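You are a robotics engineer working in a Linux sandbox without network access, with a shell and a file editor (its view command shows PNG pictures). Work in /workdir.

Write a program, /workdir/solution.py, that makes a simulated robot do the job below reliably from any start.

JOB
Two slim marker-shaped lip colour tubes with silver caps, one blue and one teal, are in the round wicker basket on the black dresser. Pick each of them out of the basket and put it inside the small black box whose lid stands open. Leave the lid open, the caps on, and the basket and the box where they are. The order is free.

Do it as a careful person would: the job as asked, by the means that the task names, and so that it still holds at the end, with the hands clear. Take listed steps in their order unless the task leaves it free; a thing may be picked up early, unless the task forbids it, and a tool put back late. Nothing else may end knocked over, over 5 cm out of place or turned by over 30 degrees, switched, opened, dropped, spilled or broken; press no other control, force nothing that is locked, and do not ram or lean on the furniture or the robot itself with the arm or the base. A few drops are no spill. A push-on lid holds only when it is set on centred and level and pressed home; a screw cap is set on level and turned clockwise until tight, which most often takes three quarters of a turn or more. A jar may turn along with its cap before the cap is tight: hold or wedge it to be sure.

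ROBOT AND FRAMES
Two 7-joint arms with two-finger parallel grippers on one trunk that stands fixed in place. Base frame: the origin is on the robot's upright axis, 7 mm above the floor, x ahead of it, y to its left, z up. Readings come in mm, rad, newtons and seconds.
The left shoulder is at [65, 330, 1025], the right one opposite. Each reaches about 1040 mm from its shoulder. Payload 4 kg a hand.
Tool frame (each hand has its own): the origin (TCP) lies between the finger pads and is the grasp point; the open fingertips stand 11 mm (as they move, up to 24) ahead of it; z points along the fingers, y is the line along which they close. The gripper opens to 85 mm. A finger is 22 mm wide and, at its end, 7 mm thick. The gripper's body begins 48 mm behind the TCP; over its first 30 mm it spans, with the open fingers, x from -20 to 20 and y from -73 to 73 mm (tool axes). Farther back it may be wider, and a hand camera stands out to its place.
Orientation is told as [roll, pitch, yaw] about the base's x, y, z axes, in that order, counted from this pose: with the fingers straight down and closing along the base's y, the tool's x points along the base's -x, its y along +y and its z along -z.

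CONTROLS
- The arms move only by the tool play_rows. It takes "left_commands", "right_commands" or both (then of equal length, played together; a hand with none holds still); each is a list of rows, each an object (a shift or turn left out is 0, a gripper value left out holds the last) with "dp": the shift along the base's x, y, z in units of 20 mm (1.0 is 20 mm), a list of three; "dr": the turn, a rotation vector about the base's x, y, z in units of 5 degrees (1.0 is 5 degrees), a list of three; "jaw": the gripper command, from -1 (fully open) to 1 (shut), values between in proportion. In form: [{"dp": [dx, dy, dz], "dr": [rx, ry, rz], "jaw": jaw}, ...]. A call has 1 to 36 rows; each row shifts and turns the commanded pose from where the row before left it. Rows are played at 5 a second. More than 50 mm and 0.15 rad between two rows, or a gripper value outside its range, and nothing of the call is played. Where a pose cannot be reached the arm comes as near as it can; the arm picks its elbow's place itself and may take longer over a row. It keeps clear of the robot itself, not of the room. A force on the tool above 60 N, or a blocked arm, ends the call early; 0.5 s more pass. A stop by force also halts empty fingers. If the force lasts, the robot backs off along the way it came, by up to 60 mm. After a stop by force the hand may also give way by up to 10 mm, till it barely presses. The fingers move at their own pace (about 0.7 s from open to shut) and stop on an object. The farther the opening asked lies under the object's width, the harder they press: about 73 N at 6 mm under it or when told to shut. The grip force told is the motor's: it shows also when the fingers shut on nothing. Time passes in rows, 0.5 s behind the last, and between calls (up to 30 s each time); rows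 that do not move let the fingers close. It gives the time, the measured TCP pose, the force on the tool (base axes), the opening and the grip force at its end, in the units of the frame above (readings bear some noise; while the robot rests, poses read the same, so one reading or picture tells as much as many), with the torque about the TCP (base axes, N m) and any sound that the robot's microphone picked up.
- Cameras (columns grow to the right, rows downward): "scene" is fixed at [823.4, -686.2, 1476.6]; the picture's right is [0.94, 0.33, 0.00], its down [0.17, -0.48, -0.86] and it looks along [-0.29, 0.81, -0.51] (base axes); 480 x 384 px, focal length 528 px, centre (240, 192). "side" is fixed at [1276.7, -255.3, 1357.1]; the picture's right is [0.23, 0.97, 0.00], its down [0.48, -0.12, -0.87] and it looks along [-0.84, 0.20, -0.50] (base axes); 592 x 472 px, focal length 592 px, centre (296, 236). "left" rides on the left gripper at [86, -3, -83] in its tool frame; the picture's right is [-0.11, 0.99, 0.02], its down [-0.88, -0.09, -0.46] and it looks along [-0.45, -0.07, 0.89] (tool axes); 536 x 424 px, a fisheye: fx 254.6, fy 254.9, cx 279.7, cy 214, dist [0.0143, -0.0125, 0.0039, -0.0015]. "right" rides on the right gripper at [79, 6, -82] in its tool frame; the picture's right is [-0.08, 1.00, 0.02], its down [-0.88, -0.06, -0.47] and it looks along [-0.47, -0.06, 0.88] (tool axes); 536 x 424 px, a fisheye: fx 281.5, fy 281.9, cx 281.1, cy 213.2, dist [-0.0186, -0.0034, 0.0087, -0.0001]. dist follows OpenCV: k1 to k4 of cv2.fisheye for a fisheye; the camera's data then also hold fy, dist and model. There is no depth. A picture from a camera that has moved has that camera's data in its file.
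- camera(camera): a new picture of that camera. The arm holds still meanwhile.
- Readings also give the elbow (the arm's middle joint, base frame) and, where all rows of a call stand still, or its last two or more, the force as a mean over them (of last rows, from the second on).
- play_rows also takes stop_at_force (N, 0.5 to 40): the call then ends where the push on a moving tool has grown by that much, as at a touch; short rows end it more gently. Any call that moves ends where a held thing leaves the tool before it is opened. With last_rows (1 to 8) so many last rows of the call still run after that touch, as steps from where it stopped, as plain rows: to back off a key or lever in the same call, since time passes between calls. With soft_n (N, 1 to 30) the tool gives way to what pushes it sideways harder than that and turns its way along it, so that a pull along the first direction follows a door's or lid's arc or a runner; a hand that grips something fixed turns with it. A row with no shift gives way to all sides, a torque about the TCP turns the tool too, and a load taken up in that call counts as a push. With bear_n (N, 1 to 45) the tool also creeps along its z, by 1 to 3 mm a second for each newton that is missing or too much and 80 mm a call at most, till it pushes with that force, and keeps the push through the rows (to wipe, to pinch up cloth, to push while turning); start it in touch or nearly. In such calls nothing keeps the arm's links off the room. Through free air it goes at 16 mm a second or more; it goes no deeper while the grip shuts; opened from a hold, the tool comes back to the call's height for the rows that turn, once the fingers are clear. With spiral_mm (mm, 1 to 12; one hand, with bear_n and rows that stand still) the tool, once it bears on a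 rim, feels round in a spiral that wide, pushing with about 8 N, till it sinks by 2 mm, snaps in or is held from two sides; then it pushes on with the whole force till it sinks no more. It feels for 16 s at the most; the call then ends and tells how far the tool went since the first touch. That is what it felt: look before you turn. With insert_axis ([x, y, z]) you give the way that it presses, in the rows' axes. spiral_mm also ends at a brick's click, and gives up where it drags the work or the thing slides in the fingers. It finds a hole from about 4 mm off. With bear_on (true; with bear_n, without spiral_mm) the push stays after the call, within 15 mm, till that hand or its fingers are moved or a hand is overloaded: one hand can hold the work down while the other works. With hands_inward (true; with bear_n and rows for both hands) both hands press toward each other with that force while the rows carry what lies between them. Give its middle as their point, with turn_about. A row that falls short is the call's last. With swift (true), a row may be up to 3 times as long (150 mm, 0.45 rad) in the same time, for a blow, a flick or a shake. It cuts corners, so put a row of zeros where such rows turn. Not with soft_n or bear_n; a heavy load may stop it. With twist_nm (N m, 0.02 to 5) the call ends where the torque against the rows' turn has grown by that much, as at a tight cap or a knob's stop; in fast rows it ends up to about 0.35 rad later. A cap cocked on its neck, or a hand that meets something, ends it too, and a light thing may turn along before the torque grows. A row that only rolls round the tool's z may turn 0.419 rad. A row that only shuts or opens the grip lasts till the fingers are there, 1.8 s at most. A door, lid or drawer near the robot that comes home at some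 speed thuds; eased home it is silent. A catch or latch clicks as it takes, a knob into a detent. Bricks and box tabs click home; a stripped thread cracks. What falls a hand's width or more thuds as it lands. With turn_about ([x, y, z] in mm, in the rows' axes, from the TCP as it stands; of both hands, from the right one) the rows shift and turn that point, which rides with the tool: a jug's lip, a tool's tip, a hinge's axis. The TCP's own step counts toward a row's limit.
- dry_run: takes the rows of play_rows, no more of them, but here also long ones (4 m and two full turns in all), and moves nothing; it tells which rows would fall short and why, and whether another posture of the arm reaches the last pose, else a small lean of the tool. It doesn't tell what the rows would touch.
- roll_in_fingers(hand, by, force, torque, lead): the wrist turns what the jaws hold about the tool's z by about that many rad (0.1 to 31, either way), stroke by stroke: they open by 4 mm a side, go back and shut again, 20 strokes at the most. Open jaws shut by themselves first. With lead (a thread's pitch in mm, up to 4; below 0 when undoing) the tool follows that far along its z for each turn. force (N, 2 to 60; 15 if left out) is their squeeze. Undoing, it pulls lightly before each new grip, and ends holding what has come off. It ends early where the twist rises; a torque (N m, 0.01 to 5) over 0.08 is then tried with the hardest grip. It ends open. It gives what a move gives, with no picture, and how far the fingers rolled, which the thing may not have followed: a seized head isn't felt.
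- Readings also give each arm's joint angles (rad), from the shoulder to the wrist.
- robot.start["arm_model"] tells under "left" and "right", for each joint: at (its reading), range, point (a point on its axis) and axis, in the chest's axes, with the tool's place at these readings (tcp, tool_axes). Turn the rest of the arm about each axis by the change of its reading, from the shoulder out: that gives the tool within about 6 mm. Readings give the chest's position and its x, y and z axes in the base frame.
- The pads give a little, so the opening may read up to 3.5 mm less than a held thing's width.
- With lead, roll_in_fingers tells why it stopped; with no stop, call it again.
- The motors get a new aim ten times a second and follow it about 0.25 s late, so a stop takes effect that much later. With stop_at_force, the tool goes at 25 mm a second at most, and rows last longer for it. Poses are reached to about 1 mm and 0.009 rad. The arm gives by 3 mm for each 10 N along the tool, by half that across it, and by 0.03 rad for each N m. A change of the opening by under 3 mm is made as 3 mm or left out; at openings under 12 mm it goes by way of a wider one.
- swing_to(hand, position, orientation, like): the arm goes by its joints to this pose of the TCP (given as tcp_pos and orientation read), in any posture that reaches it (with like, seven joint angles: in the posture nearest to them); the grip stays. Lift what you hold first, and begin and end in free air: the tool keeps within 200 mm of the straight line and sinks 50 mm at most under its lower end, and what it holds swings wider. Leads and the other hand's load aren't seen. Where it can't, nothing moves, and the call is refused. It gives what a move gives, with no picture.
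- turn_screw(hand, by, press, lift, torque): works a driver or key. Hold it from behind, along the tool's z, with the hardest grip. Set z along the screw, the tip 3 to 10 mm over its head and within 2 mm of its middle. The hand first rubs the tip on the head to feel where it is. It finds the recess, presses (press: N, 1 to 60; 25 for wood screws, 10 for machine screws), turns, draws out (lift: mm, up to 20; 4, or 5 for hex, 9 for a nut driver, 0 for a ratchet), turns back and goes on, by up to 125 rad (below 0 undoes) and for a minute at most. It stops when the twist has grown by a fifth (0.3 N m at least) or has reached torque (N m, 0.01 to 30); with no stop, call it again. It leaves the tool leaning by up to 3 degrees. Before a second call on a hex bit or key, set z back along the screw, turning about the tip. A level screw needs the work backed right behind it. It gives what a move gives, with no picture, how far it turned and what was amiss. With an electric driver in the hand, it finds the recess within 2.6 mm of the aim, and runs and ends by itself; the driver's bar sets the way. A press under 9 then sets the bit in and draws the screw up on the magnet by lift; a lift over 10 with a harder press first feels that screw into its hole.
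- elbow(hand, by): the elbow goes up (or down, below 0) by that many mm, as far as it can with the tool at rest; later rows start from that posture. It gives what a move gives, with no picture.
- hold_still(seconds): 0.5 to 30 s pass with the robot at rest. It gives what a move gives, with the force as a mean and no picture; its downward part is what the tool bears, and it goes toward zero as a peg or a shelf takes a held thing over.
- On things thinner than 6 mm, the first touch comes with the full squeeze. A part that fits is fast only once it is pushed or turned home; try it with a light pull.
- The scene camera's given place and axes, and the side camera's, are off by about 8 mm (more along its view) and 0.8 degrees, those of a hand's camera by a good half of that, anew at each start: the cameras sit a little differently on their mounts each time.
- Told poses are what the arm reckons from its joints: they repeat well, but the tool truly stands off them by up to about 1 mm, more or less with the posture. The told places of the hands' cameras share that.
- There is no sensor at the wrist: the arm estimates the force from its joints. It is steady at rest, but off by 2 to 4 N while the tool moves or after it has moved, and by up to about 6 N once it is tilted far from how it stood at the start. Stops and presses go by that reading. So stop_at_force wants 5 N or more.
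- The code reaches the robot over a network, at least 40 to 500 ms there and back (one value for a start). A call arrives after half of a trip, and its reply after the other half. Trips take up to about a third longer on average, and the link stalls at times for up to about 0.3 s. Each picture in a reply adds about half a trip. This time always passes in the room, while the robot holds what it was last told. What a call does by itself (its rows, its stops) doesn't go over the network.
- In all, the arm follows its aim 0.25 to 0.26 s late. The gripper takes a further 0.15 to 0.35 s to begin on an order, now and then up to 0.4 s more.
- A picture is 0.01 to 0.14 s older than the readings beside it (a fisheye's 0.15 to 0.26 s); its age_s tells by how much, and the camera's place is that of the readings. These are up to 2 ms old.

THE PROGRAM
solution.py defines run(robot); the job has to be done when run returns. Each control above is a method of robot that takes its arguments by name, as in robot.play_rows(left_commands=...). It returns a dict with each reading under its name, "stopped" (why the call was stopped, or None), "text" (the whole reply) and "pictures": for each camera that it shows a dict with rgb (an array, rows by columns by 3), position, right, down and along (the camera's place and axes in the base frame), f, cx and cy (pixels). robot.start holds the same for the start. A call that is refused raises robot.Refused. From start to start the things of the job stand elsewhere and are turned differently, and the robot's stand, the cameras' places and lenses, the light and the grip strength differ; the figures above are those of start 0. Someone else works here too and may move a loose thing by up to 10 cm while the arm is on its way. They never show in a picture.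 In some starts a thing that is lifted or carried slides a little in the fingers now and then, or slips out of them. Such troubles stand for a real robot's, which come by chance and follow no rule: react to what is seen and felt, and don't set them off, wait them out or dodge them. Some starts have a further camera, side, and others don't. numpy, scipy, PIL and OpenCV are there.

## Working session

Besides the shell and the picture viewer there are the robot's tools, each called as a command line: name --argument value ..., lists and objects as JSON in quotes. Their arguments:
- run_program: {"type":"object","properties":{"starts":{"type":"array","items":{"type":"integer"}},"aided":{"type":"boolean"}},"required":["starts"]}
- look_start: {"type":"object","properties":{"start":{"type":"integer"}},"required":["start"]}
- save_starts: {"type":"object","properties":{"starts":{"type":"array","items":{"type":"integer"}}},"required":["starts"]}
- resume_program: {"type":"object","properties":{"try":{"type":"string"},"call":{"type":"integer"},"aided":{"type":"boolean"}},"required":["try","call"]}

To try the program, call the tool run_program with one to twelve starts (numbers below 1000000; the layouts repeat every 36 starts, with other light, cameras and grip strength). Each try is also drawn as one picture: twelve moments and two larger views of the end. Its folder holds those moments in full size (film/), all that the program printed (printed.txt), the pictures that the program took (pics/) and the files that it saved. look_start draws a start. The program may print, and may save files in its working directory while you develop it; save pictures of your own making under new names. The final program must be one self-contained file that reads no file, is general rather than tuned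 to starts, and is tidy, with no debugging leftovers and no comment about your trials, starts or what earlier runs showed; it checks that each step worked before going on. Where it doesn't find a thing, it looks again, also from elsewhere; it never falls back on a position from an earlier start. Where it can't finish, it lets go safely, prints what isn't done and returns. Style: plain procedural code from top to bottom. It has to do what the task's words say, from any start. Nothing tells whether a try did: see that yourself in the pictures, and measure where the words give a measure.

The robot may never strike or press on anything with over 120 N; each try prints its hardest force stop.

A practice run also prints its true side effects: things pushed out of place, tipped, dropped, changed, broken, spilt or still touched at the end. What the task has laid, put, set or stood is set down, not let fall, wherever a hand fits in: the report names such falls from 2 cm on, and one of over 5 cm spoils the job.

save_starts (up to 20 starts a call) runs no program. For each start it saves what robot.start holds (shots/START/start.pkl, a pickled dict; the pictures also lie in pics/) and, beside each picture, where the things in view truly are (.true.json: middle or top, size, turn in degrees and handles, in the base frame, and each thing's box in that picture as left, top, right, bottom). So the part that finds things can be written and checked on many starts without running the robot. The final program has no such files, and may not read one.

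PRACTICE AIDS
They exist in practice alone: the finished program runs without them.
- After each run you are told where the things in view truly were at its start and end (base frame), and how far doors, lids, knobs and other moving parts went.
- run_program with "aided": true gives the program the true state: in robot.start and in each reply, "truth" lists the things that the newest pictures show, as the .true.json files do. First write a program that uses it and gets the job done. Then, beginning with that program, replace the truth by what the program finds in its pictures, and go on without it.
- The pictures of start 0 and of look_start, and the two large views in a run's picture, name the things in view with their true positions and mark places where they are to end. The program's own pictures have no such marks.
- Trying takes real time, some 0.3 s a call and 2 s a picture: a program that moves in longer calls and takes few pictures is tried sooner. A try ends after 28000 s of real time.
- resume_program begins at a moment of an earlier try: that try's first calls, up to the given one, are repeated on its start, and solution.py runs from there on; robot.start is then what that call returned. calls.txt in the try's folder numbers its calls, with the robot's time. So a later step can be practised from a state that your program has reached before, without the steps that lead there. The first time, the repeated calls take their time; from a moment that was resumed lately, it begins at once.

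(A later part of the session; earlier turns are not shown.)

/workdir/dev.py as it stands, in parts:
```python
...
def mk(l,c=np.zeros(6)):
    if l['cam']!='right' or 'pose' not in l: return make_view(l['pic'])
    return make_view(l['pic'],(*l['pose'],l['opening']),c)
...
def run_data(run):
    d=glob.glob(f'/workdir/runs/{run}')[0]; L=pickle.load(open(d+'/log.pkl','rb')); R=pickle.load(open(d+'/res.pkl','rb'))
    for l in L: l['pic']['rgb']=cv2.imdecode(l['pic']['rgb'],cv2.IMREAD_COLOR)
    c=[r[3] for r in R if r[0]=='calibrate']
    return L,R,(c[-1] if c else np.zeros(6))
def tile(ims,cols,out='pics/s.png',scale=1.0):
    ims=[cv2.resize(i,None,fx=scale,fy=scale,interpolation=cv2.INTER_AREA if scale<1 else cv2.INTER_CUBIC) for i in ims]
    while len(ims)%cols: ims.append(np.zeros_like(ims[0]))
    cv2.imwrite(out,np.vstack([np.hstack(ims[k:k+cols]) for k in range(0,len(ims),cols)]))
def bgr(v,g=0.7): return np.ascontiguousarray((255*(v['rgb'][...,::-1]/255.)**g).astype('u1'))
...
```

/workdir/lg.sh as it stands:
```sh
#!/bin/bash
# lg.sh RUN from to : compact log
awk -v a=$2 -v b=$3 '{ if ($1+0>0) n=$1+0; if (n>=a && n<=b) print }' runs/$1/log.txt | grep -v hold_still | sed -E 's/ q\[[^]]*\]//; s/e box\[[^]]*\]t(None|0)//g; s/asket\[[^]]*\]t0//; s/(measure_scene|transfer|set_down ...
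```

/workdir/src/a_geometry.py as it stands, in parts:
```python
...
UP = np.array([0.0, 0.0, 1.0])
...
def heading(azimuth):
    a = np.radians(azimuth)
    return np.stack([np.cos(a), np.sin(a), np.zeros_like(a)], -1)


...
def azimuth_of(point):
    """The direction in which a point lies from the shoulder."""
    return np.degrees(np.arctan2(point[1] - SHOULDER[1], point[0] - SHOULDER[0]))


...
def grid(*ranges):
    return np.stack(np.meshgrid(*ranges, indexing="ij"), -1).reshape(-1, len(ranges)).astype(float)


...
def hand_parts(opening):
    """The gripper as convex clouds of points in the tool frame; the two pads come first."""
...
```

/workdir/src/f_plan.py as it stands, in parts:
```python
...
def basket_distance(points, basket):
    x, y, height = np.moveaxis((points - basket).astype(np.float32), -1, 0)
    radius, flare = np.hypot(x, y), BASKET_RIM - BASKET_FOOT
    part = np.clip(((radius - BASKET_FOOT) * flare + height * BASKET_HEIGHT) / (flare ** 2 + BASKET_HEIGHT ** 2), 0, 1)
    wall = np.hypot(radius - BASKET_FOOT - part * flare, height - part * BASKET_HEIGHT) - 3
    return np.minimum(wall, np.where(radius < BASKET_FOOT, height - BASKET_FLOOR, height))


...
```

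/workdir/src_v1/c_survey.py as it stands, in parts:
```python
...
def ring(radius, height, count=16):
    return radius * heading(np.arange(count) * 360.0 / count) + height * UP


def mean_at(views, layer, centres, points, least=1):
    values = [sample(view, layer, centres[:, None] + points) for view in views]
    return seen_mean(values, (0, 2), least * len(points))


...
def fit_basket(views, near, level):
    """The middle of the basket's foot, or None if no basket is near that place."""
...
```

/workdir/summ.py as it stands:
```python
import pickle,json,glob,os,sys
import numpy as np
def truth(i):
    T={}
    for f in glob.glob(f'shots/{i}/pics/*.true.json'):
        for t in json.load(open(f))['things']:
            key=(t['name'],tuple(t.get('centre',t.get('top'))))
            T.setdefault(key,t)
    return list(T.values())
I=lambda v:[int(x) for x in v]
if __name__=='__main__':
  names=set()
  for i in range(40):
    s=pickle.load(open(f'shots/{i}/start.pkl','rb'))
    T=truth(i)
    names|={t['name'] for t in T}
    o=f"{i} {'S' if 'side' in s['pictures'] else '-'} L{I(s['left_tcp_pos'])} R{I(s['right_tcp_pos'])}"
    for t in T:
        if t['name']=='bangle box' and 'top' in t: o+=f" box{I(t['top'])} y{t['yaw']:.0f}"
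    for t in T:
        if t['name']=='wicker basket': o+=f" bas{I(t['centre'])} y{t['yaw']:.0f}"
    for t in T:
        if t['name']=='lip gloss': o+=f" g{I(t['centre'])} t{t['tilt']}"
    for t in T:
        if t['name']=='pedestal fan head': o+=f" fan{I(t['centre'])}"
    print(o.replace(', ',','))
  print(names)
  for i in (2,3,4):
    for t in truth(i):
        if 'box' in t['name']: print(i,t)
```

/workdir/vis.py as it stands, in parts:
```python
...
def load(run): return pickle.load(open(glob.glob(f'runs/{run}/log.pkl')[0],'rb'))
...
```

```bash
cd /workdir && python3 rep.py 008; grep -ho '{[^{]*scrunchie basket[^}]*}' shots/25/pics/*.true.json | tr -d ' \n' | cut -c1-400; python3 - <<'E'
from summ import truth
import numpy as np
for s in (25,0,2,5):
    print(s,[(t['name'],t.get('centre'),t.get('size')) for t in truth(s) if 'scrunch' in t['name']][:3])
E
./lg.sh 008_start97 45 240 | grep -vE 'travel/swing|PIC|fit_basket|seems' | cut -c1-150 | head -70
```

```text
97(25) BOXMOVED[(867.0, -100.0, 874.0), (868.0, -99.0, 874.0), (869.0, -98.0, 875.0), (870.0, -98.0, 874.0)] BASKETMOVED[(685.0, 145.0, 918.0), (686.0, 145.0, 918.0), (686.0, 146.0, 918.0), (691.0, 150.0, 918.0), (691.0, 151.0, 918.0)] noblue@16 T@18[-2 3 0] t90/90 T@19[-2 2 -1] t90/90 noteal@24 T@26[-8 -6 25] t50/90 T@26[ 0 -3 6] t77/90 T@27[ 1 -1 1] t90/90 T@28[ 3 -2 1] t90/90 nofollow@37 T@37[ 1 0 -2] t90/77 T@38[ 1 -1 -2] t90/77 T@40[-1 -3 7] t77/90 T@41[ 2 -2 2] t90/90 box[-1.5 -2.6 2.7 0.9] 0.75 tube[-7.7 -5.9 25. ] 1.67 left the tool | blue: test drop; teal: test drop; ok
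108(0) BOXMOVED[(820.0, 15.0, 867.0), (820.0, 16.0, 867.0)] BASKETMOVED[(659.0, 133.0, 911.0), (659.0, 134.0, 911.0), (660.0, 132.0, 911.0), (660.0, 133.0, 911.0), (661.0, 133.0, 911.0)] T@16[-23 -2 -3] t41/0 T@17[-4 0 -4] t90/90 T@19[-2 -2 3] t90/90 T@20[-2 -2 3] t90/90 T@25[ 1 -2 6] t70/78 T@26[ 1 -2 6] t70/78 T@28[-1 -8 26] t13/90 T@28[ 2 0 -5] t90/78 T@29[-7 -7 21] t34/90 T@30[ 2 -2 2] t76/78 T@36[ 0 -1 0] t90/90 T@36[ 0 -2 4] t70/78 T@37[ 0 -1 1] t90/90 T@38[ 3 -3 -1] t73/78 T@49[-2 -2 1] t90/90 T@50[-1 -1 2] t90/90 nofollow@59 nofollow@59 T@59[ 2 1 -2] t90/90 T@59[ 1 -3 0] t41/36 T@60[ 2 1 -2] t90/90 T@61[ 1 -3 0] t41/36 box[-0.6 -2.7 1. 0.7] 0.65 tube[-22.6 -7.6 25.7] 1.45  | blue: test drop; teal: test drop; blue: the fingers missed the blue tube; ok
110(2) BASKETMOVED[(510.0, -420.0, 926.0), (510.0, -419.0, 926.0)] T@23[-12 15 -1] t13/0 T@24[3 2 0] t82/90 T@26[-5 12 1] t11/0 T@27[-1 0 2] t90/90 T@38[ 1 1 -2] t90/90 T@39[ 1 1 -2] t90/90 box[-1.2 -1. 0.2 -0.5] 0.68 tube[-12.1 14.8 -4.8] 1.17  | teal: test drop; blue: test drop; ok
113(5) T@16[17 4 15] t50/90 T@17[28 18 26] t23/90 T@19[ 4 4 -1] t90/90 T@19[ 1 2 -4] t25/25 T@20[ 4 4 -2] t86/90 T@21[1 1 0] t25/25 T@32[ 3 3 -1] t85/90 T@33[3 3 0] t85/90 box[ 1.9 -1.4 -2. -0.3] 0.77 tube[28.2 18.3 26. ] 1.36  | blue: test drop; ok
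25 []
0 []
2 []
5 []
48 90s travel/glide [633.7 -31.6 1175.0]<az85 t55> o85.2 g0.1 F[0.60 0.40 -0.70] 
 = calibrate [-0.69 0.06 5.8 0.03 0.09 0.21] (1.3s)
 = fit_box {pose=[869.3 -100.2 872.7 130.7] lid=107.0 score=0.85 lids=[1.39 0.44] red=0.49} (1.0s)
 = fit_tube blue {foot=[676.7 170.5 874.2] axis=[0.00 0.00 1.00] score=2.06} (4.3s)
 = fit_tube teal {foot=[707.1 131.1 874.6] axis=[0.00 0.00 1.00] score=2.17} (1.4s)
 = best_place blue [26 [881.2 -120.4 981.3] <az28 t33>] (1.0s)
 = plan_grasp blue [{foot=[-53.5 0.00 90.0] axis=[0.54 0.00 -0.84] slant=33.0 cost=1.57} 40.0 [673.3 168.1 978.8] <az36 t33>] (1.1s)
56 121s pick/set_opening [649.1 150.1 1077.3]<az36 t33> o39.9 g0.0 F[-0.40 0.10 0.40] 
57 125s pick/move/glide [648.6 151.1 1025.3]<az36 t33> o39.9 g0.1 F[1.30 0.90 -2.00] 
 = follow_tube blue {foot=[677.3 170.1 874.2] axis=[0.00 0.00 1.00] score=0.39} (0.0s)
59 129s pick/move/glide [674.0 167.5 979.5]<az36 t33> o39.9 g0.0 F[0.40 0.30 -2.30] 
 = follow_tube blue {foot=[677.1 170.2 874.2] axis=[0.00 0.00 1.00] score=0.49} (0.0s)
61 131s pick/set_opening [674.0 167.4 979.7]<az36 t33> o18.3 g25.2 F[0.50 0.30 -2.20] 
63 134s glide [673.9 167.4 1037.9]<az27 t25> o18.3 g25.3 F[1.70 0.90 -2.20] 
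64 135s set_opening [673.9 167.3 1038.3]<az27 t25> o30.3 g0.2 F[1.70 0.70 -2.00] 
65 137s glide [674.6 167.7 1109.0]<az29 t30> o30.3 g0.0 F[-0.20 0.10 -3.3] 
66 138s set_opening [674.6 167.8 1108.7]<az29 t30> o14.4 g0.1 F[-0.20 0.30 -3.3] 
67 140s rise/set_opening [674.5 167.8 1108.7]<az29 t30> o85.2 g0.0 F[-0.20 0.20 -3.3] 
 = fit_box {pose=[868.5 -100.5 872.7 130.9] lid=109.0 score=0.75 lids=[1.46 0.40] red=0.52} (0.3s)
 = fit_tube blue None (0.0s)
83 166s travel/glide [652.0 -32.2 1177.3]<az93 t55> o85.2 g0.1 F[2.30 2.50 -0.40] 
 = fit_tube blue {foot=[634.6 169.2 883.9] axis=[0.85 -0.52 0.00] score=1.88} (3.9s)
 = fit_tube teal {foot=[711.1 142.7 875.4] axis=[0.00 0.00 1.00] score=2.22} (1.2s)
 = fit_tube blue {foot=[634.4 169.0 883.4] axis=[0.86 -0.51 0.00] score=1.87} (5.6s)
 = best_place teal [8 [899.3 -108.6 974.1] <az-2 t36>] (0.9s)
 = plan_grasp teal [{foot=[-52.8 0.00 82.0] axis=[0.59 0.00 -0.81] slant=36.0 cost=0.45} 40.0 [706.3 140.0 972.8] <az30 t36>] (1.0s)
94 206s pick/set_opening [678.1 124.1 1078.3]<az30 t36> o40.5 g0.1 F[-0.40 -0.50 1.70] 
95 209s pick/move/glide [678.6 123.6 1016.8]<az30 t36> o40.5 g0.1 F[0.00 -0.10 -0.60] 
 = follow_tube teal {foot=[711.4 142.7 875.4] axis=[0.00 0.00 1.00] score=0.54} (0.0s)
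97 213s pick/move/glide [707.0 140.3 972.8]<az30 t36> o40.5 g0.2 F[0.10 -0.50 -1.30] 
 = follow_tube teal {foot=[712.0 143.3 875.4] axis=[0.00 0.00 1.00] score=0.46} (0.0s)
99 215s pick/set_opening [706.9 140.2 973.1]<az30 t36> o18.3 g19.7 F[0.80 -0.30 -0.30] 
101 217s glide [706.7 140.1 1022.4]<az53 t35> o14.1 g0.1 F[0.40 -0.20 -0.50] stopped in row 5 (hand): the held thing left the tool; the commanded pose
102 219s set_opening [706.6 140.3 1022.2]<az53 t35> o30.0 g0.0 F[0.30 -0.30 -0.70] 
103 220s glide [706.6 139.8 1092.7]<az53 t35> o30.0 g0.1 F[0.40 -0.90 0.20] 
104 222s set_opening [706.6 139.8 1092.4]<az53 t35> o15.3 g0.1 F[0.40 -0.90 0.20] 
105 224s rise/set_opening [706.6 139.8 1092.5]<az53 t35> o85.2 g0.1 F[0.40 -0.80 0.30] 
 = fit_box {pose=[868.9 -100.6 872.7 130.7] lid=108.5 score=0.83 lids=[1.47 0.40] red=0.53} (0.2s)
 = fit_tube teal None (1.4s)
120 251s travel/move/glide [707.9 48.2 1077.6]<az101 t65> o85.2 g0.0 F[0.40 1.00 -0.80] 
122 253s travel/glide [660.5 11.1 1177.7]<az101 t65> o85.2 g0.0 F[0.50 1.70 2.20] 
 = fit_tube blue {foot=[643.8 162.5 885.8] axis=[0.54 -0.54 0.65] score=1.79} (4.1s)
 = fit_tube teal {foot=[745.0 139.7 881.9] axis=[-0.84 0.49 0.22] score=1.88} (4.3s)
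 = fit_tube blue {foot=[640.8 165.5 884.9] axis=[0.88 -0.48 0.00] score=1.77} (5.8s)
 = fit_tube teal {foot=[746.9 136.4 884.6] axis=[-0.80 0.60 0.00] score=1.85} (5.7s)
 = best_place blue [0 [883.2 -81.0 946.9] <az-32 t71>] (0.5s)
 = plan_grasp blue [{foot=[-69.3 0.00 -3.3] axis=[0.93 0.00 0.36] slant=111.0 cost=2.44} 29.0 [697.1 131.1 906.5] <az-9 t22>] (0.8s)
139 311s pick/set_opening [669.5 129.7 1076.9]<az2 t29> o28.8 g0.1 F[-0.30 -1.50 1.30] 
140 317s pick/move/glide [676.6 134.3 957.0]<az-8 t22> o28.8 g0.0 F[0.40 -0.50 -0.30] 
 = follow_tube blue {foot=[640.6 163.8 884.9] axis=[0.88 -0.48 0.00] score=0.92} (0.0s)
142 320s pick/move/glide [696.1 129.1 912.3]<az-9 t23> o28.8 g0.0 F[-0.90 0.40 -0.40] 
 = follow_tube blue {foot=[635.8 159.1 884.9] axis=[0.88 -0.48 0.00] score=0.83} (0.0s)
144 323s pick/glide [697.0 129.2 906.6]<az-10 t23> o28.8 g0.1 F[1.10 -1.70 2.10] stopped in row 8 (hand): the force on the tool changed by as much as 
145 325s pick/glide [697.2 128.9 909.8]<az-9 t23> o28.8 g0.1 F[-1.30 -0.10 -2.30] 
146 326s pick/set_opening [697.7 129.8 911.8]<az-9 t23> o15.6 g66.3 F[-2.70 -0.40 3.0] 
 = best_place blue [0 [880.5 -79.3 950.5] <az-32 t71>] (0.3s)
148 330s carry_to/move/glide [693.3 125.8 1078.1]<az5 t30> o17.7 g17.0 F[-0.20 0.10 0.40] 
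149 331s carry_to/move/glide [693.8 126.5 1080.8]<az5 t31> o17.7 g16.7 F[0.20 0.60 0.50] 
150 334s carry_to/move/glide [792.3 4.2 1077.9]<az10 t35> o17.7 g16.7 F[0.50 -0.50 -0.20] 
 = fit_box {pose=[869.5 -100.0 872.7 130.2] lid=108.5 score=0.85 lids=[1.48 0.41] red=0.46} (0.1s)
 = remeasure_box False (1.8s)
152 338s carry_to/move/glide [880.2 -78.5 1077.8]<az-32 t71> o17.7 g16.5 F[-1.80 0.20 0.40] 
154 340s carry_to/move/glide [880.6 -79.5 1023.6]<az-32 t71> o17.7 g16.6 F[-2.60 -0.30 1.30] 
156 344s lower/glide [880.2 -79.9 964.3]<az-32 t71> o17.7 g16.4 F[-1.90 -0.20 -0.30] 
157 347s lower/glide [880.5 -78.6 950.4]<az-32 t71> o17.7 g16.2 F[-2.90 1.60 2.80] stopped in row 8 (hand): the force on the tool changed by as much a
159 349s set_opening [880.5 -78.7 950.4]<az-32 t71> o28.8 g0.1 F[-3.0 1.30 2.20] 
160 351s rise/glide [880.6 -79.3 995.5]<az-32 t71> o28.8 g0.0 F[-1.50 2.00 0.60] 
161 352s rise/glide [880.1 -79.4 1077.3]<az-32 t71> o28.8 g0.0 F[-1.80 1.20 0.40] 
162 354s rise/set_opening [880.0 -79.3 1077.4]<az-32 t71> o85.2 g0.0 F[-1.70 1.20 0.40] 
 = fit_box {pose=[866.8 -101.4 872.7 132.2] lid=108.5 score=0.77 lids=[1.47 0.42] red=0.12} (0.2s)
```

View /workdir/runs/008_start97/film.png

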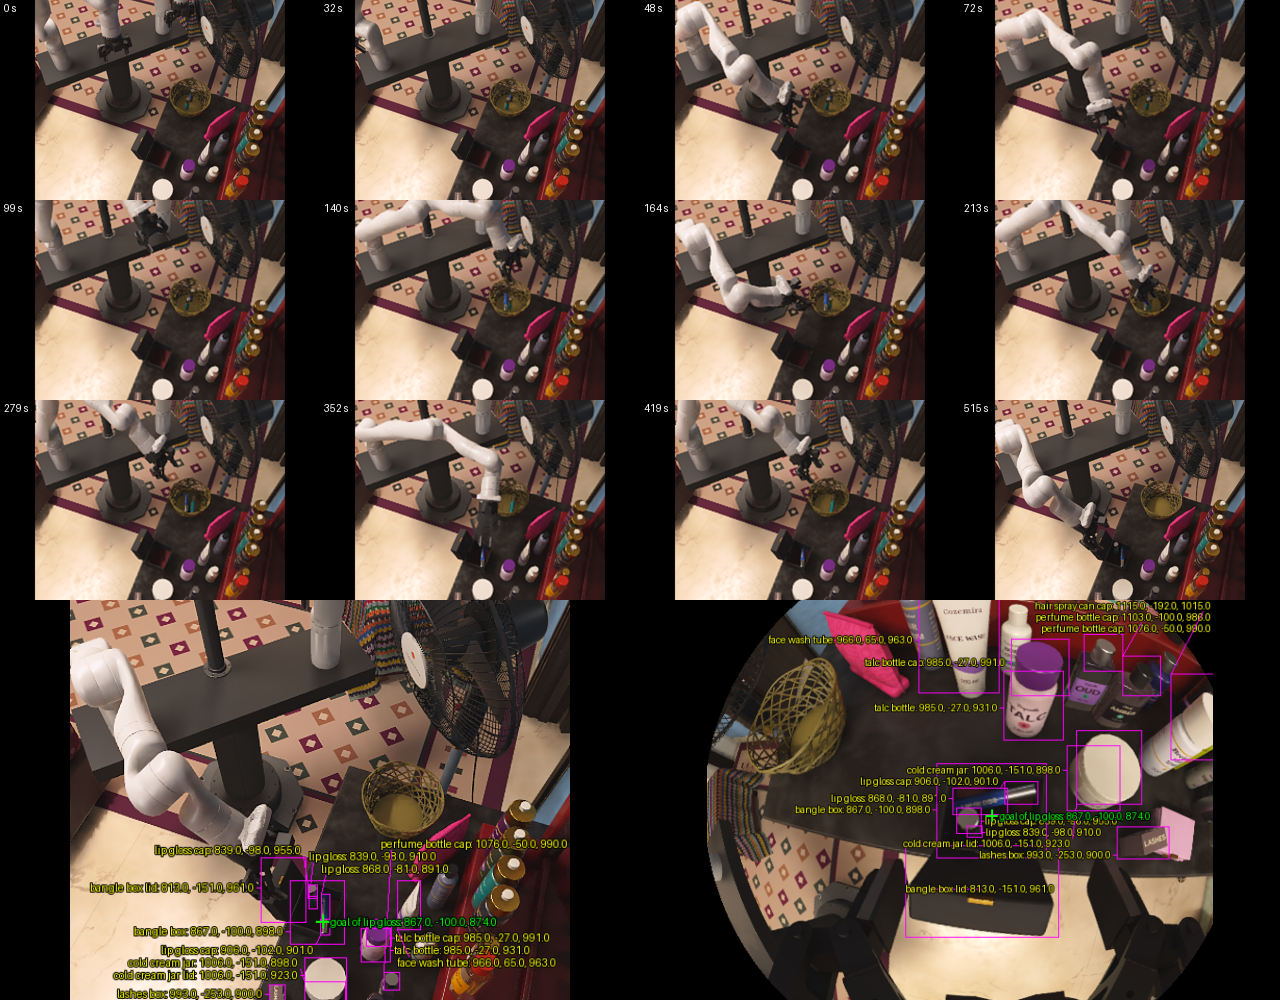

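```bash
cd /workdir && cat shots/*/pics/*.true.json | grep -o '"name": "[^"]*"' | sort | uniq -c | awk '{$2="";printf "%s;",$0}'; echo; python3 - <<'E'
import pickle
L=pickle.load(open('/workdir/runs/008_start97/log.pkl','rb')); last=None
for k,l in enumerate(L):
    b=[t for t in l['truth'] if t['name']=='wicker basket']
    if b:
        x=(b[0]['centre'],b[0]['yaw'],b[0]['tilt'])
        if x!=last: print(k,l['n'],x)
        last=x
E
grep -c REFUSED runs/008*/log.txt; awk '{ if ($1+0>0) n=$1+0; if ((n>=38 && n<=52)||(n>=76&&n<=86)) print }' runs/008_start97/log.txt | grep -vE 'PIC|hold_still|= ' | sed -E 's/ o[0-9.]+ g[0-9.]+ F\[[^]]*\]//; s/[a-z_]+\///g' | cut -c1-150
```

```text
60  "bangle box lid";192  "bangle box";4  "body lotion bottle cap";8  "body mist pump";24  "face wash tube cap";32  "face wash tube";24  "hair serum bottle cap";4  "hair serum bottle";276  "lip gloss cap";312  "lip gloss";28  "make-up pouch";148  "pedestal fan blades";148  "pedestal fan head";128  "pedestal fan neck";60  "pedestal fan speed switch";36  "pedestal fan swing knob";28  "talc bottle cap";20  "talc bottle";120  "wicker basket";
4 20 ([691.0, 151.0, 918.0], -52.0, 0)
14 72 ([691.0, 150.0, 918.0], -52.0, 0)
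22 110 ([691.0, 151.0, 918.0], -52.0, 0)
29 143 ([685.0, 145.0, 918.0], -51.0, 0)
30 147 ([686.0, 146.0, 918.0], -51.0, 0)
31 151 ([686.0, 145.0, 918.0], -52.0, 0)
43 205 ([686.0, 146.0, 918.0], -52.0, 0)
runs/008_start108/log.txt:0
runs/008_start110/log.txt:0
runs/008_start113/log.txt:0
runs/008_start97/log.txt:0
38 73s swing_to swing [829.4 -99.2 1075.3]<az-4 t35> q[0.40 0.89 0.05 0.55 0.23 1.15 -0.49] 
41 77s swing_to swing [799.4 -77.5 1075.6]<az16 t39> q[0.34 0.71 -0.00 0.94 0.05 0.82 -0.15] 
42 80s swing_to swing [769.4 -55.9 1075.2]<az36 t43> q[0.26 0.64 -0.02 1.13 -0.36 0.69 0.45] 
43 82s swing_to swing [739.7 -34.6 1074.8]<az53 t48> q[0.18 0.64 -0.04 1.19 -0.73 0.78 1.02] 
44 84s swing_to swing [709.3 -13.0 1074.5]<az69 t52> q[0.13 0.69 -0.05 1.15 -0.91 0.98 1.39] 
45 86s swing_to swing [679.5 8.2 1074.9]<az85 t55> q[0.12 0.79 -0.04 1.01 -0.97 1.25 1.62] 
48 90s play_rows glide [633.7 -31.6 1175.0]<az85 t55> q[0.06 0.61 -0.04 1.02 -0.93 1.39 1.51] 
49 99s swing_to swing [520.3 73.9 1174.9]<az15 t55> q[1.00 0.23 0.00 1.60 0.95 0.74 -1.28] 
50 101s swing_to swing [566.5 113.5 1074.8]<az15 t55> q[0.97 0.45 0.01 1.62 1.20 0.59 -1.58] 
78 160s swing_to swing [787.1 -95.3 1078.1]<az66 t45> q[0.06 0.88 0.02 0.68 -0.74 1.25 1.19] 
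79 161s swing_to swing [742.0 -44.1 1078.1]<az80 t50> q[0.07 0.90 -0.02 0.71 -0.85 1.35 1.41] 
80 163s swing_to swing [698.3 6.8 1077.9]<az93 t55> q[0.11 0.95 -0.04 0.67 -0.93 1.47 1.56] 
83 166s play_rows glide [652.0 -32.2 1177.3]<az93 t55> q[0.05 0.78 -0.07 0.71 -0.91 1.59 1.48] 
84 175s swing_to swing [524.7 57.1 1177.1]<az23 t55> q[0.90 0.16 0.02 1.68 0.80 0.56 -1.02] 
85 177s swing_to swing [570.8 96.0 1077.2]<az23 t55> q[0.88 0.38 0.02 1.72 1.23 0.39 -1.49] 
```

```bash
cd /workdir && ./lg.sh 008_start97 192 220 | grep -vE 'travel/swing|fit_basket|seems' | cut -c1-170; cat > t24.py <<'E'
from dev import *
import sys
L,R,c=run_data(sys.argv[1]); tile([bgr(mk(L[int(k)],c)) for k in sys.argv[2:]],3,scale=.85)
E
python3 t24.py 008_start97 28 29 30 42 43 44
```

```text
198 442s pick/set_opening [654.6 166.4 1077.2]<az27 t25> o29.1 g0.1 F[-0.20 0.30 -0.30] 
199 448s pick/move/glide [659.8 170.0 958.9]<az23 t20> o29.1 g0.0 F[-0.50 -0.40 -0.70] 
200 PIC#41 pick gloss[870 -81 891]t77 gloss[712 158 884]t90 
 = follow_tube teal {foot=[741.3 133.5 886.3] axis=[-0.78 0.63 0.00] score=1.00} (0.0s)
201 451s pick/move/glide [676.1 178.2 912.7]<az24 t20> o29.1 g0.1 F[2.40 -0.50 -0.60] 
202 PIC#42 pick gloss[870 -81 891]t77 gloss[712 158 884]t90 
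 = follow_tube teal {foot=[739.8 133.4 886.3] axis=[-0.78 0.63 0.00] score=0.28} (0.0s)
203 454s pick/glide [676.3 178.1 904.3]<az24 t20> o29.1 g0.4 F[-0.70 -1.70 5.0] 
204 456s pick/set_opening [676.2 177.7 903.2]<az24 t20> o17.7 g18.7 F[-0.60 -0.70 4.7] 
205 PIC#43 pick gloss[870 -81 891]t77 gloss[712 157 884]t90 
 = best_place teal [0 [824.7 -83.4 955.1] <az-38 t81>] (0.0s)
206 460s carry_to/move/glide [674.1 176.0 1069.3]<az26 t28> o17.7 g18.4 F[0.30 -0.40 -0.50] 
207 461s carry_to/move/glide [674.5 176.8 1073.2]<az27 t28> o17.7 g18.8 F[1.00 0.00 1.30] 
215 PIC#44 remeasure_box gloss[870 -81 891]t77 gloss[773 -1 1035]t46 
 = fit_box {pose=[867.3 -100.7 872.7 132.1] lid=109.0 score=0.85 lids=[1.47 0.41] red=0.07} (0.1s)
 = remeasure_box False (1.8s)
216 478s carry_to/move/glide [824.8 -83.4 1077.9]<az-38 t81> o17.7 g18.7 F[-2.60 -1.30 -0.40] 
217 PIC#45 photograph gloss[870 -81 891]t77 gloss[840 -96 1037]t1 
218 481s carry_to/move/glide [824.7 -83.7 1027.7]<az-38 t81> o17.7 g18.5 F[-1.50 2.30 1.50] 
219 PIC#46 photograph gloss[870 -81 891]t77 gloss[840 -96 987]t1 
220 485s lower/glide [825.0 -83.6 969.6]<az-38 t81> o17.7 g18.4 F[-2.70 -1.30 -0.20] 
```

View /workdir/pics/s.png

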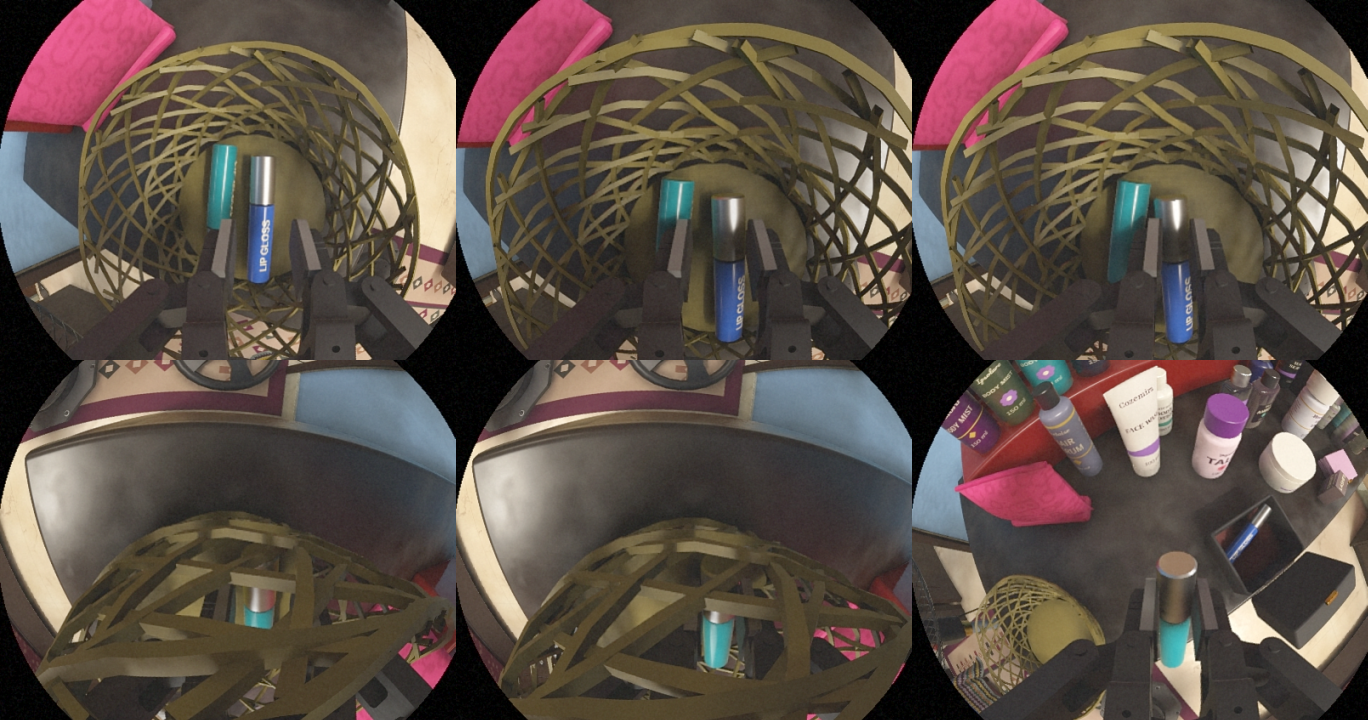

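```bash
cd /workdir && cat > t25.py <<'E'
from dev import *
import sys
for d in sorted(glob.glob('runs/'+sys.argv[1])):
    L,R,c=run_data(d[5:]); prev=None; o=d[5:]; E=[]
    for name,n,a,r in R:
        b=[t for l in L[max(n-2,0):n] for t in l['truth'] if t['name']=='wicker basket']
        if name=='fit_basket' and n>8 and b and r is not None: e=r-b[-1]['centre']; u=heading(azimuth_of(r)); E.append([e@u,e@np.cross(UP,u)])
    print(o,'basket err (radial,left)',np.round(E,1).tolist())
    for k,l in enumerate(L):
        b=[t for t in l['truth'] if t['name']=='wicker basket']
        if not b: continue
        B=np.r_[b[0]['centre'][:2],b[0]['foot_top_z'][0]]; p,A=l['pose']
        if p[2]<B[2]+60:
            g=[basket_distance(p+part@A.T,B).min() for part in hand_parts(float(l['opening']))]
            print('  ',k,'moved',(B-prev)[:2],'gaps',np.round(g).astype(int),b[0]['size'])
        prev=B
E
python3 t25.py '008*'; ./lg.sh 008_start113 88 200 | grep -E 'plan_grasp|best_place|lower|fit_box|set_opening' | cut -c1-150; python3 - <<'E'
import pickle
L=pickle.load(open('/workdir/runs/008_start113/log.pkl','rb')); last=None
for k,l in enumerate(L):
    b=[t for t in l['truth'] if t['name']=='bangle box lid']
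    if b and b[0]['centre']!=last: last=b[0]['centre']; print(k,l['n'],last)
E
```

```text
008_start108 basket err (radial,left) [[-3.4, -1.4], [-3.3, -1.8], [-4.1, -0.4], [-3.3, -2.1], [-3.5, -1.8]]
   39 moved [0. 0.] gaps [24 17 43 31 37  7 23 48 22 78 48] [190.0, 181.0, 96.0]
   40 moved [0. 0.] gaps [23 18 45 35 41  9 23 48 22 78 48] [190.0, 181.0, 96.0]
   51 moved [0. 0.] gaps [ 8  7 37 26 21 16 28 21 48 78 36] [190.0, 181.0, 96.0]
   52 moved [1. 0.] gaps [ 0  7 30 27 21 17 25 18 40 71 32] [190.0, 181.0, 96.0]
008_start110 basket err (radial,left) [[-2.9, -2.1], [-2.4, -0.3], [-3.0, -1.3], [-2.8, -3.1]]
   40 moved [0. 0.] gaps [ 9  7 27 11 23  4 12 58 15 76 43] [190.0, 181.0, 96.0]
   41 moved [0. 0.] gaps [ 2  4 26 13 23  6 11 55 10 70 39] [190.0, 181.0, 96.0]
008_start113 basket err (radial,left) [[-1.0, -1.4], [-1.2, -0.7], [-1.2, -0.6]]
   34 moved [0. 0.] gaps [ 4  2 17  5  8  0  5 69 14 64 28] [190.0, 181.0, 96.0]
   35 moved [0. 0.] gaps [ 4  6 18  7 10  3  6 69 14 64 28] [190.0, 181.0, 96.0]
008_start97 basket err (radial,left) [[-3.2, -3.2], [-4.3, -1.4], [-4.5, -0.5], [-3.8, 0.9]]
   29 moved [-6. -6.] gaps [10 15 25 42  3 39 20 19 48 84 33] [190.0, 181.0, 96.0]
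   30 moved [1. 1.] gaps [ 9 12 29 42  5 41 21 19 47 84 33] [190.0, 181.0, 96.0]
   42 moved [0. 0.] gaps [ 4  8 11 18  8  2 13 68 15 61 28] [190.0, 181.0, 96.0]
   43 moved [0. 1.] gaps [ 5  0 11 17  9  1 10 64 11 52 19] [190.0, 181.0, 96.0]
 = best_place teal [0 [838.2 -9.3 955.9] <az64 t57>] (0.6s)
 = plan_grasp teal [{foot=[-60.3 0.00 65.0] axis=[0.84 0.00 -0.54] slant=57.0 cost=2.44} 29.0 [695.8 96.7 963.2] <az-23 t32>] (1.1s)
102 227s pick/set_opening [669.3 108.0 1071.5]<az-18 t35> o28.3 g0.0 F[-0.30 0.50 -0.90] 
107 236s pick/set_opening [696.8 94.3 963.7]<az-24 t32> o17.1 g16.0 F[-1.40 1.70 -2.00] 
 = best_place teal [0 [838.3 -9.0 956.6] <az64 t57>] (0.4s)
 = fit_box {pose=[833.9 -9.4 866.0 51.8] lid=103.5 score=0.80 lids=[1.43 0.37] red=0.65} (0.1s)
116 252s lower/glide [839.0 -9.3 970.2]<az64 t57> o17.1 g16.1 F[-0.40 0.00 1.40] 
117 254s lower/glide [838.7 -9.5 959.7]<az64 t57> o17.1 g16.1 F[-0.30 -0.70 2.10] stopped in row 9 (hand): the force on the tool changed by as much as
119 256s set_opening [838.5 -9.5 959.2]<az64 t57> o29.7 g0.2 F[-0.40 -0.50 1.10] 
122 261s rise/set_opening [838.2 -9.2 1071.0]<az64 t57> o85.1 g0.1 F[0.20 0.70 -1.40] 
 = fit_box {pose=[832.9 -8.8 866.0 51.7] lid=103.5 score=0.87 lids=[1.46 0.42] red=0.64} (0.2s)
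 = best_place blue [15 [816.0 -49.8 950.6] <az40 t75>] (0.5s)
 = plan_grasp blue [{foot=[-73.0 0.00 39.2] axis=[0.97 0.00 -0.26] slant=75.0 cost=0.35} 29.0 [652.2 97.8 904.2] <az15 t13>] (1.1s)
156 344s pick/set_opening [638.5 93.3 1071.1]<az18 t15> o28.8 g0.1 F[-0.90 3.3 -0.60] 
161 355s pick/set_opening [650.7 92.1 904.3]<az15 t13> o18.5 g18.1 F[-0.70 1.20 0.70] 
 = best_place blue [0 [816.0 -49.8 950.8] <az40 t75>] (0.0s)
 = fit_box {pose=[833.9 -9.4 866.0 52.1] lid=103.5 score=0.79 lids=[1.45 0.38] red=0.56} (0.1s)
177 382s lower/glide [815.8 -48.9 964.7]<az40 t75> o18.5 g17.9 F[-3.0 1.00 -1.00] 
178 385s lower/glide [816.6 -49.9 955.6]<az40 t76> o18.5 g18.0 F[-2.60 -0.10 0.00] stopped in row 8 (hand): the force on the tool changed by as much a
179 387s lower/glide [816.0 -48.9 955.1]<az40 t76> o18.5 g17.7 F[-2.60 0.50 -0.10] stopped in row 6 (hand): the force on the tool changed by as much a
181 388s set_opening [816.0 -49.0 954.9]<az40 t76> o28.8 g0.1 F[-3.5 0.40 -1.40] 
184 394s rise/set_opening [815.8 -48.9 1070.3]<az40 t76> o85.1 g0.0 F[-1.10 0.40 -2.10] 
 = fit_box {pose=[832.9 -8.5 866.0 51.9] lid=105.0 score=0.77 lids=[1.46 0.43] red=0.57} (0.2s)
4 21 [776.0, 34.0, 963.0]
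40 189 [775.0, 36.0, 962.0]
```

```bash
cd /workdir && cat > t26.py <<'E'
from dev import *
import sys
L,R,c=run_data('008_start97')
for k in (44,len(L)-1): 
    v=mk(L[k],c); sc=lambda C:mean_at([v],'gold',C,ring(89,93,40))-mean_at([v],'gold',C,ring(100,97,40))+.5*mean_at([v],'gold',C,ring(45,5))
    G=grid(np.arange(600,800,3),np.arange(50,280,3),[870]); print(k,G[sc(G).argmax()],sc(G).max())
for d in sorted(glob.glob('runs/00[78]*')):
    L,R,c=run_data(d[5:]); lev=[r[3] for r in R if r[0]=='fit_box' and r[1]>8][0]['pose'][2]; E=[]
    for k,l in enumerate(L):
        b=[t for t in l['truth'] if t['name']=='wicker basket']
        if b and ('find_basket' in l['tag'] or 'find_tubes/measure_tubes' in l['tag']):
            r=fit_basket([mk(l,c)],b[0]['centre'],lev); e=r-b[0]['centre']; u=heading(azimuth_of(r)); E.append(np.round([e@u,e@np.cross(UP,u)],1).tolist())
    print(d[5:],E[:4],end='; ')
E
python3 t26.py
```

```text
44 [687. 143. 870.] 0.7358298182487488
49 [726. 191. 870.] 0.9840491771697999
007_start100 [[-4.2, -1.5]]; 007_start101 [[-2.6, -3.2]]; 007_start104 [[-3.1, -4.2]]; 007_start105 [[-3.3, -4.0]]; 007_start106 [[-1.8, -1.1]]; 007_start72 [[-3.3, -2.2]]; 007_start78 [[-2.2, -1.7]]; 007_start84 [[-1.0, -1.3]]; 007_start86 [[-0.2, -3.2]]; 007_start90 [[-3.2, -0.5]]; 007_start97 [[-0.2, -0.5]]; 007_start98 [[-2.7, -3.1]]; 008_start108 [[-1.6, 0.7], [-1.5, -2.7], [-0.6, -0.7], [-0.2, 0.6]]; 008_start110 [[-1.8, 0.9], [0.1, -1.6], [-0.5, -1.0]]; 008_start113 [[0.4, -2.0], [1.3, -2.9], [0.4, -3.0], [0.3, -0.7]]; 008_start97 [[-3.2, -2.0], [-3.6, -2.4], [-3.4, -1.9], [-0.4, -0.3]]; 
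```

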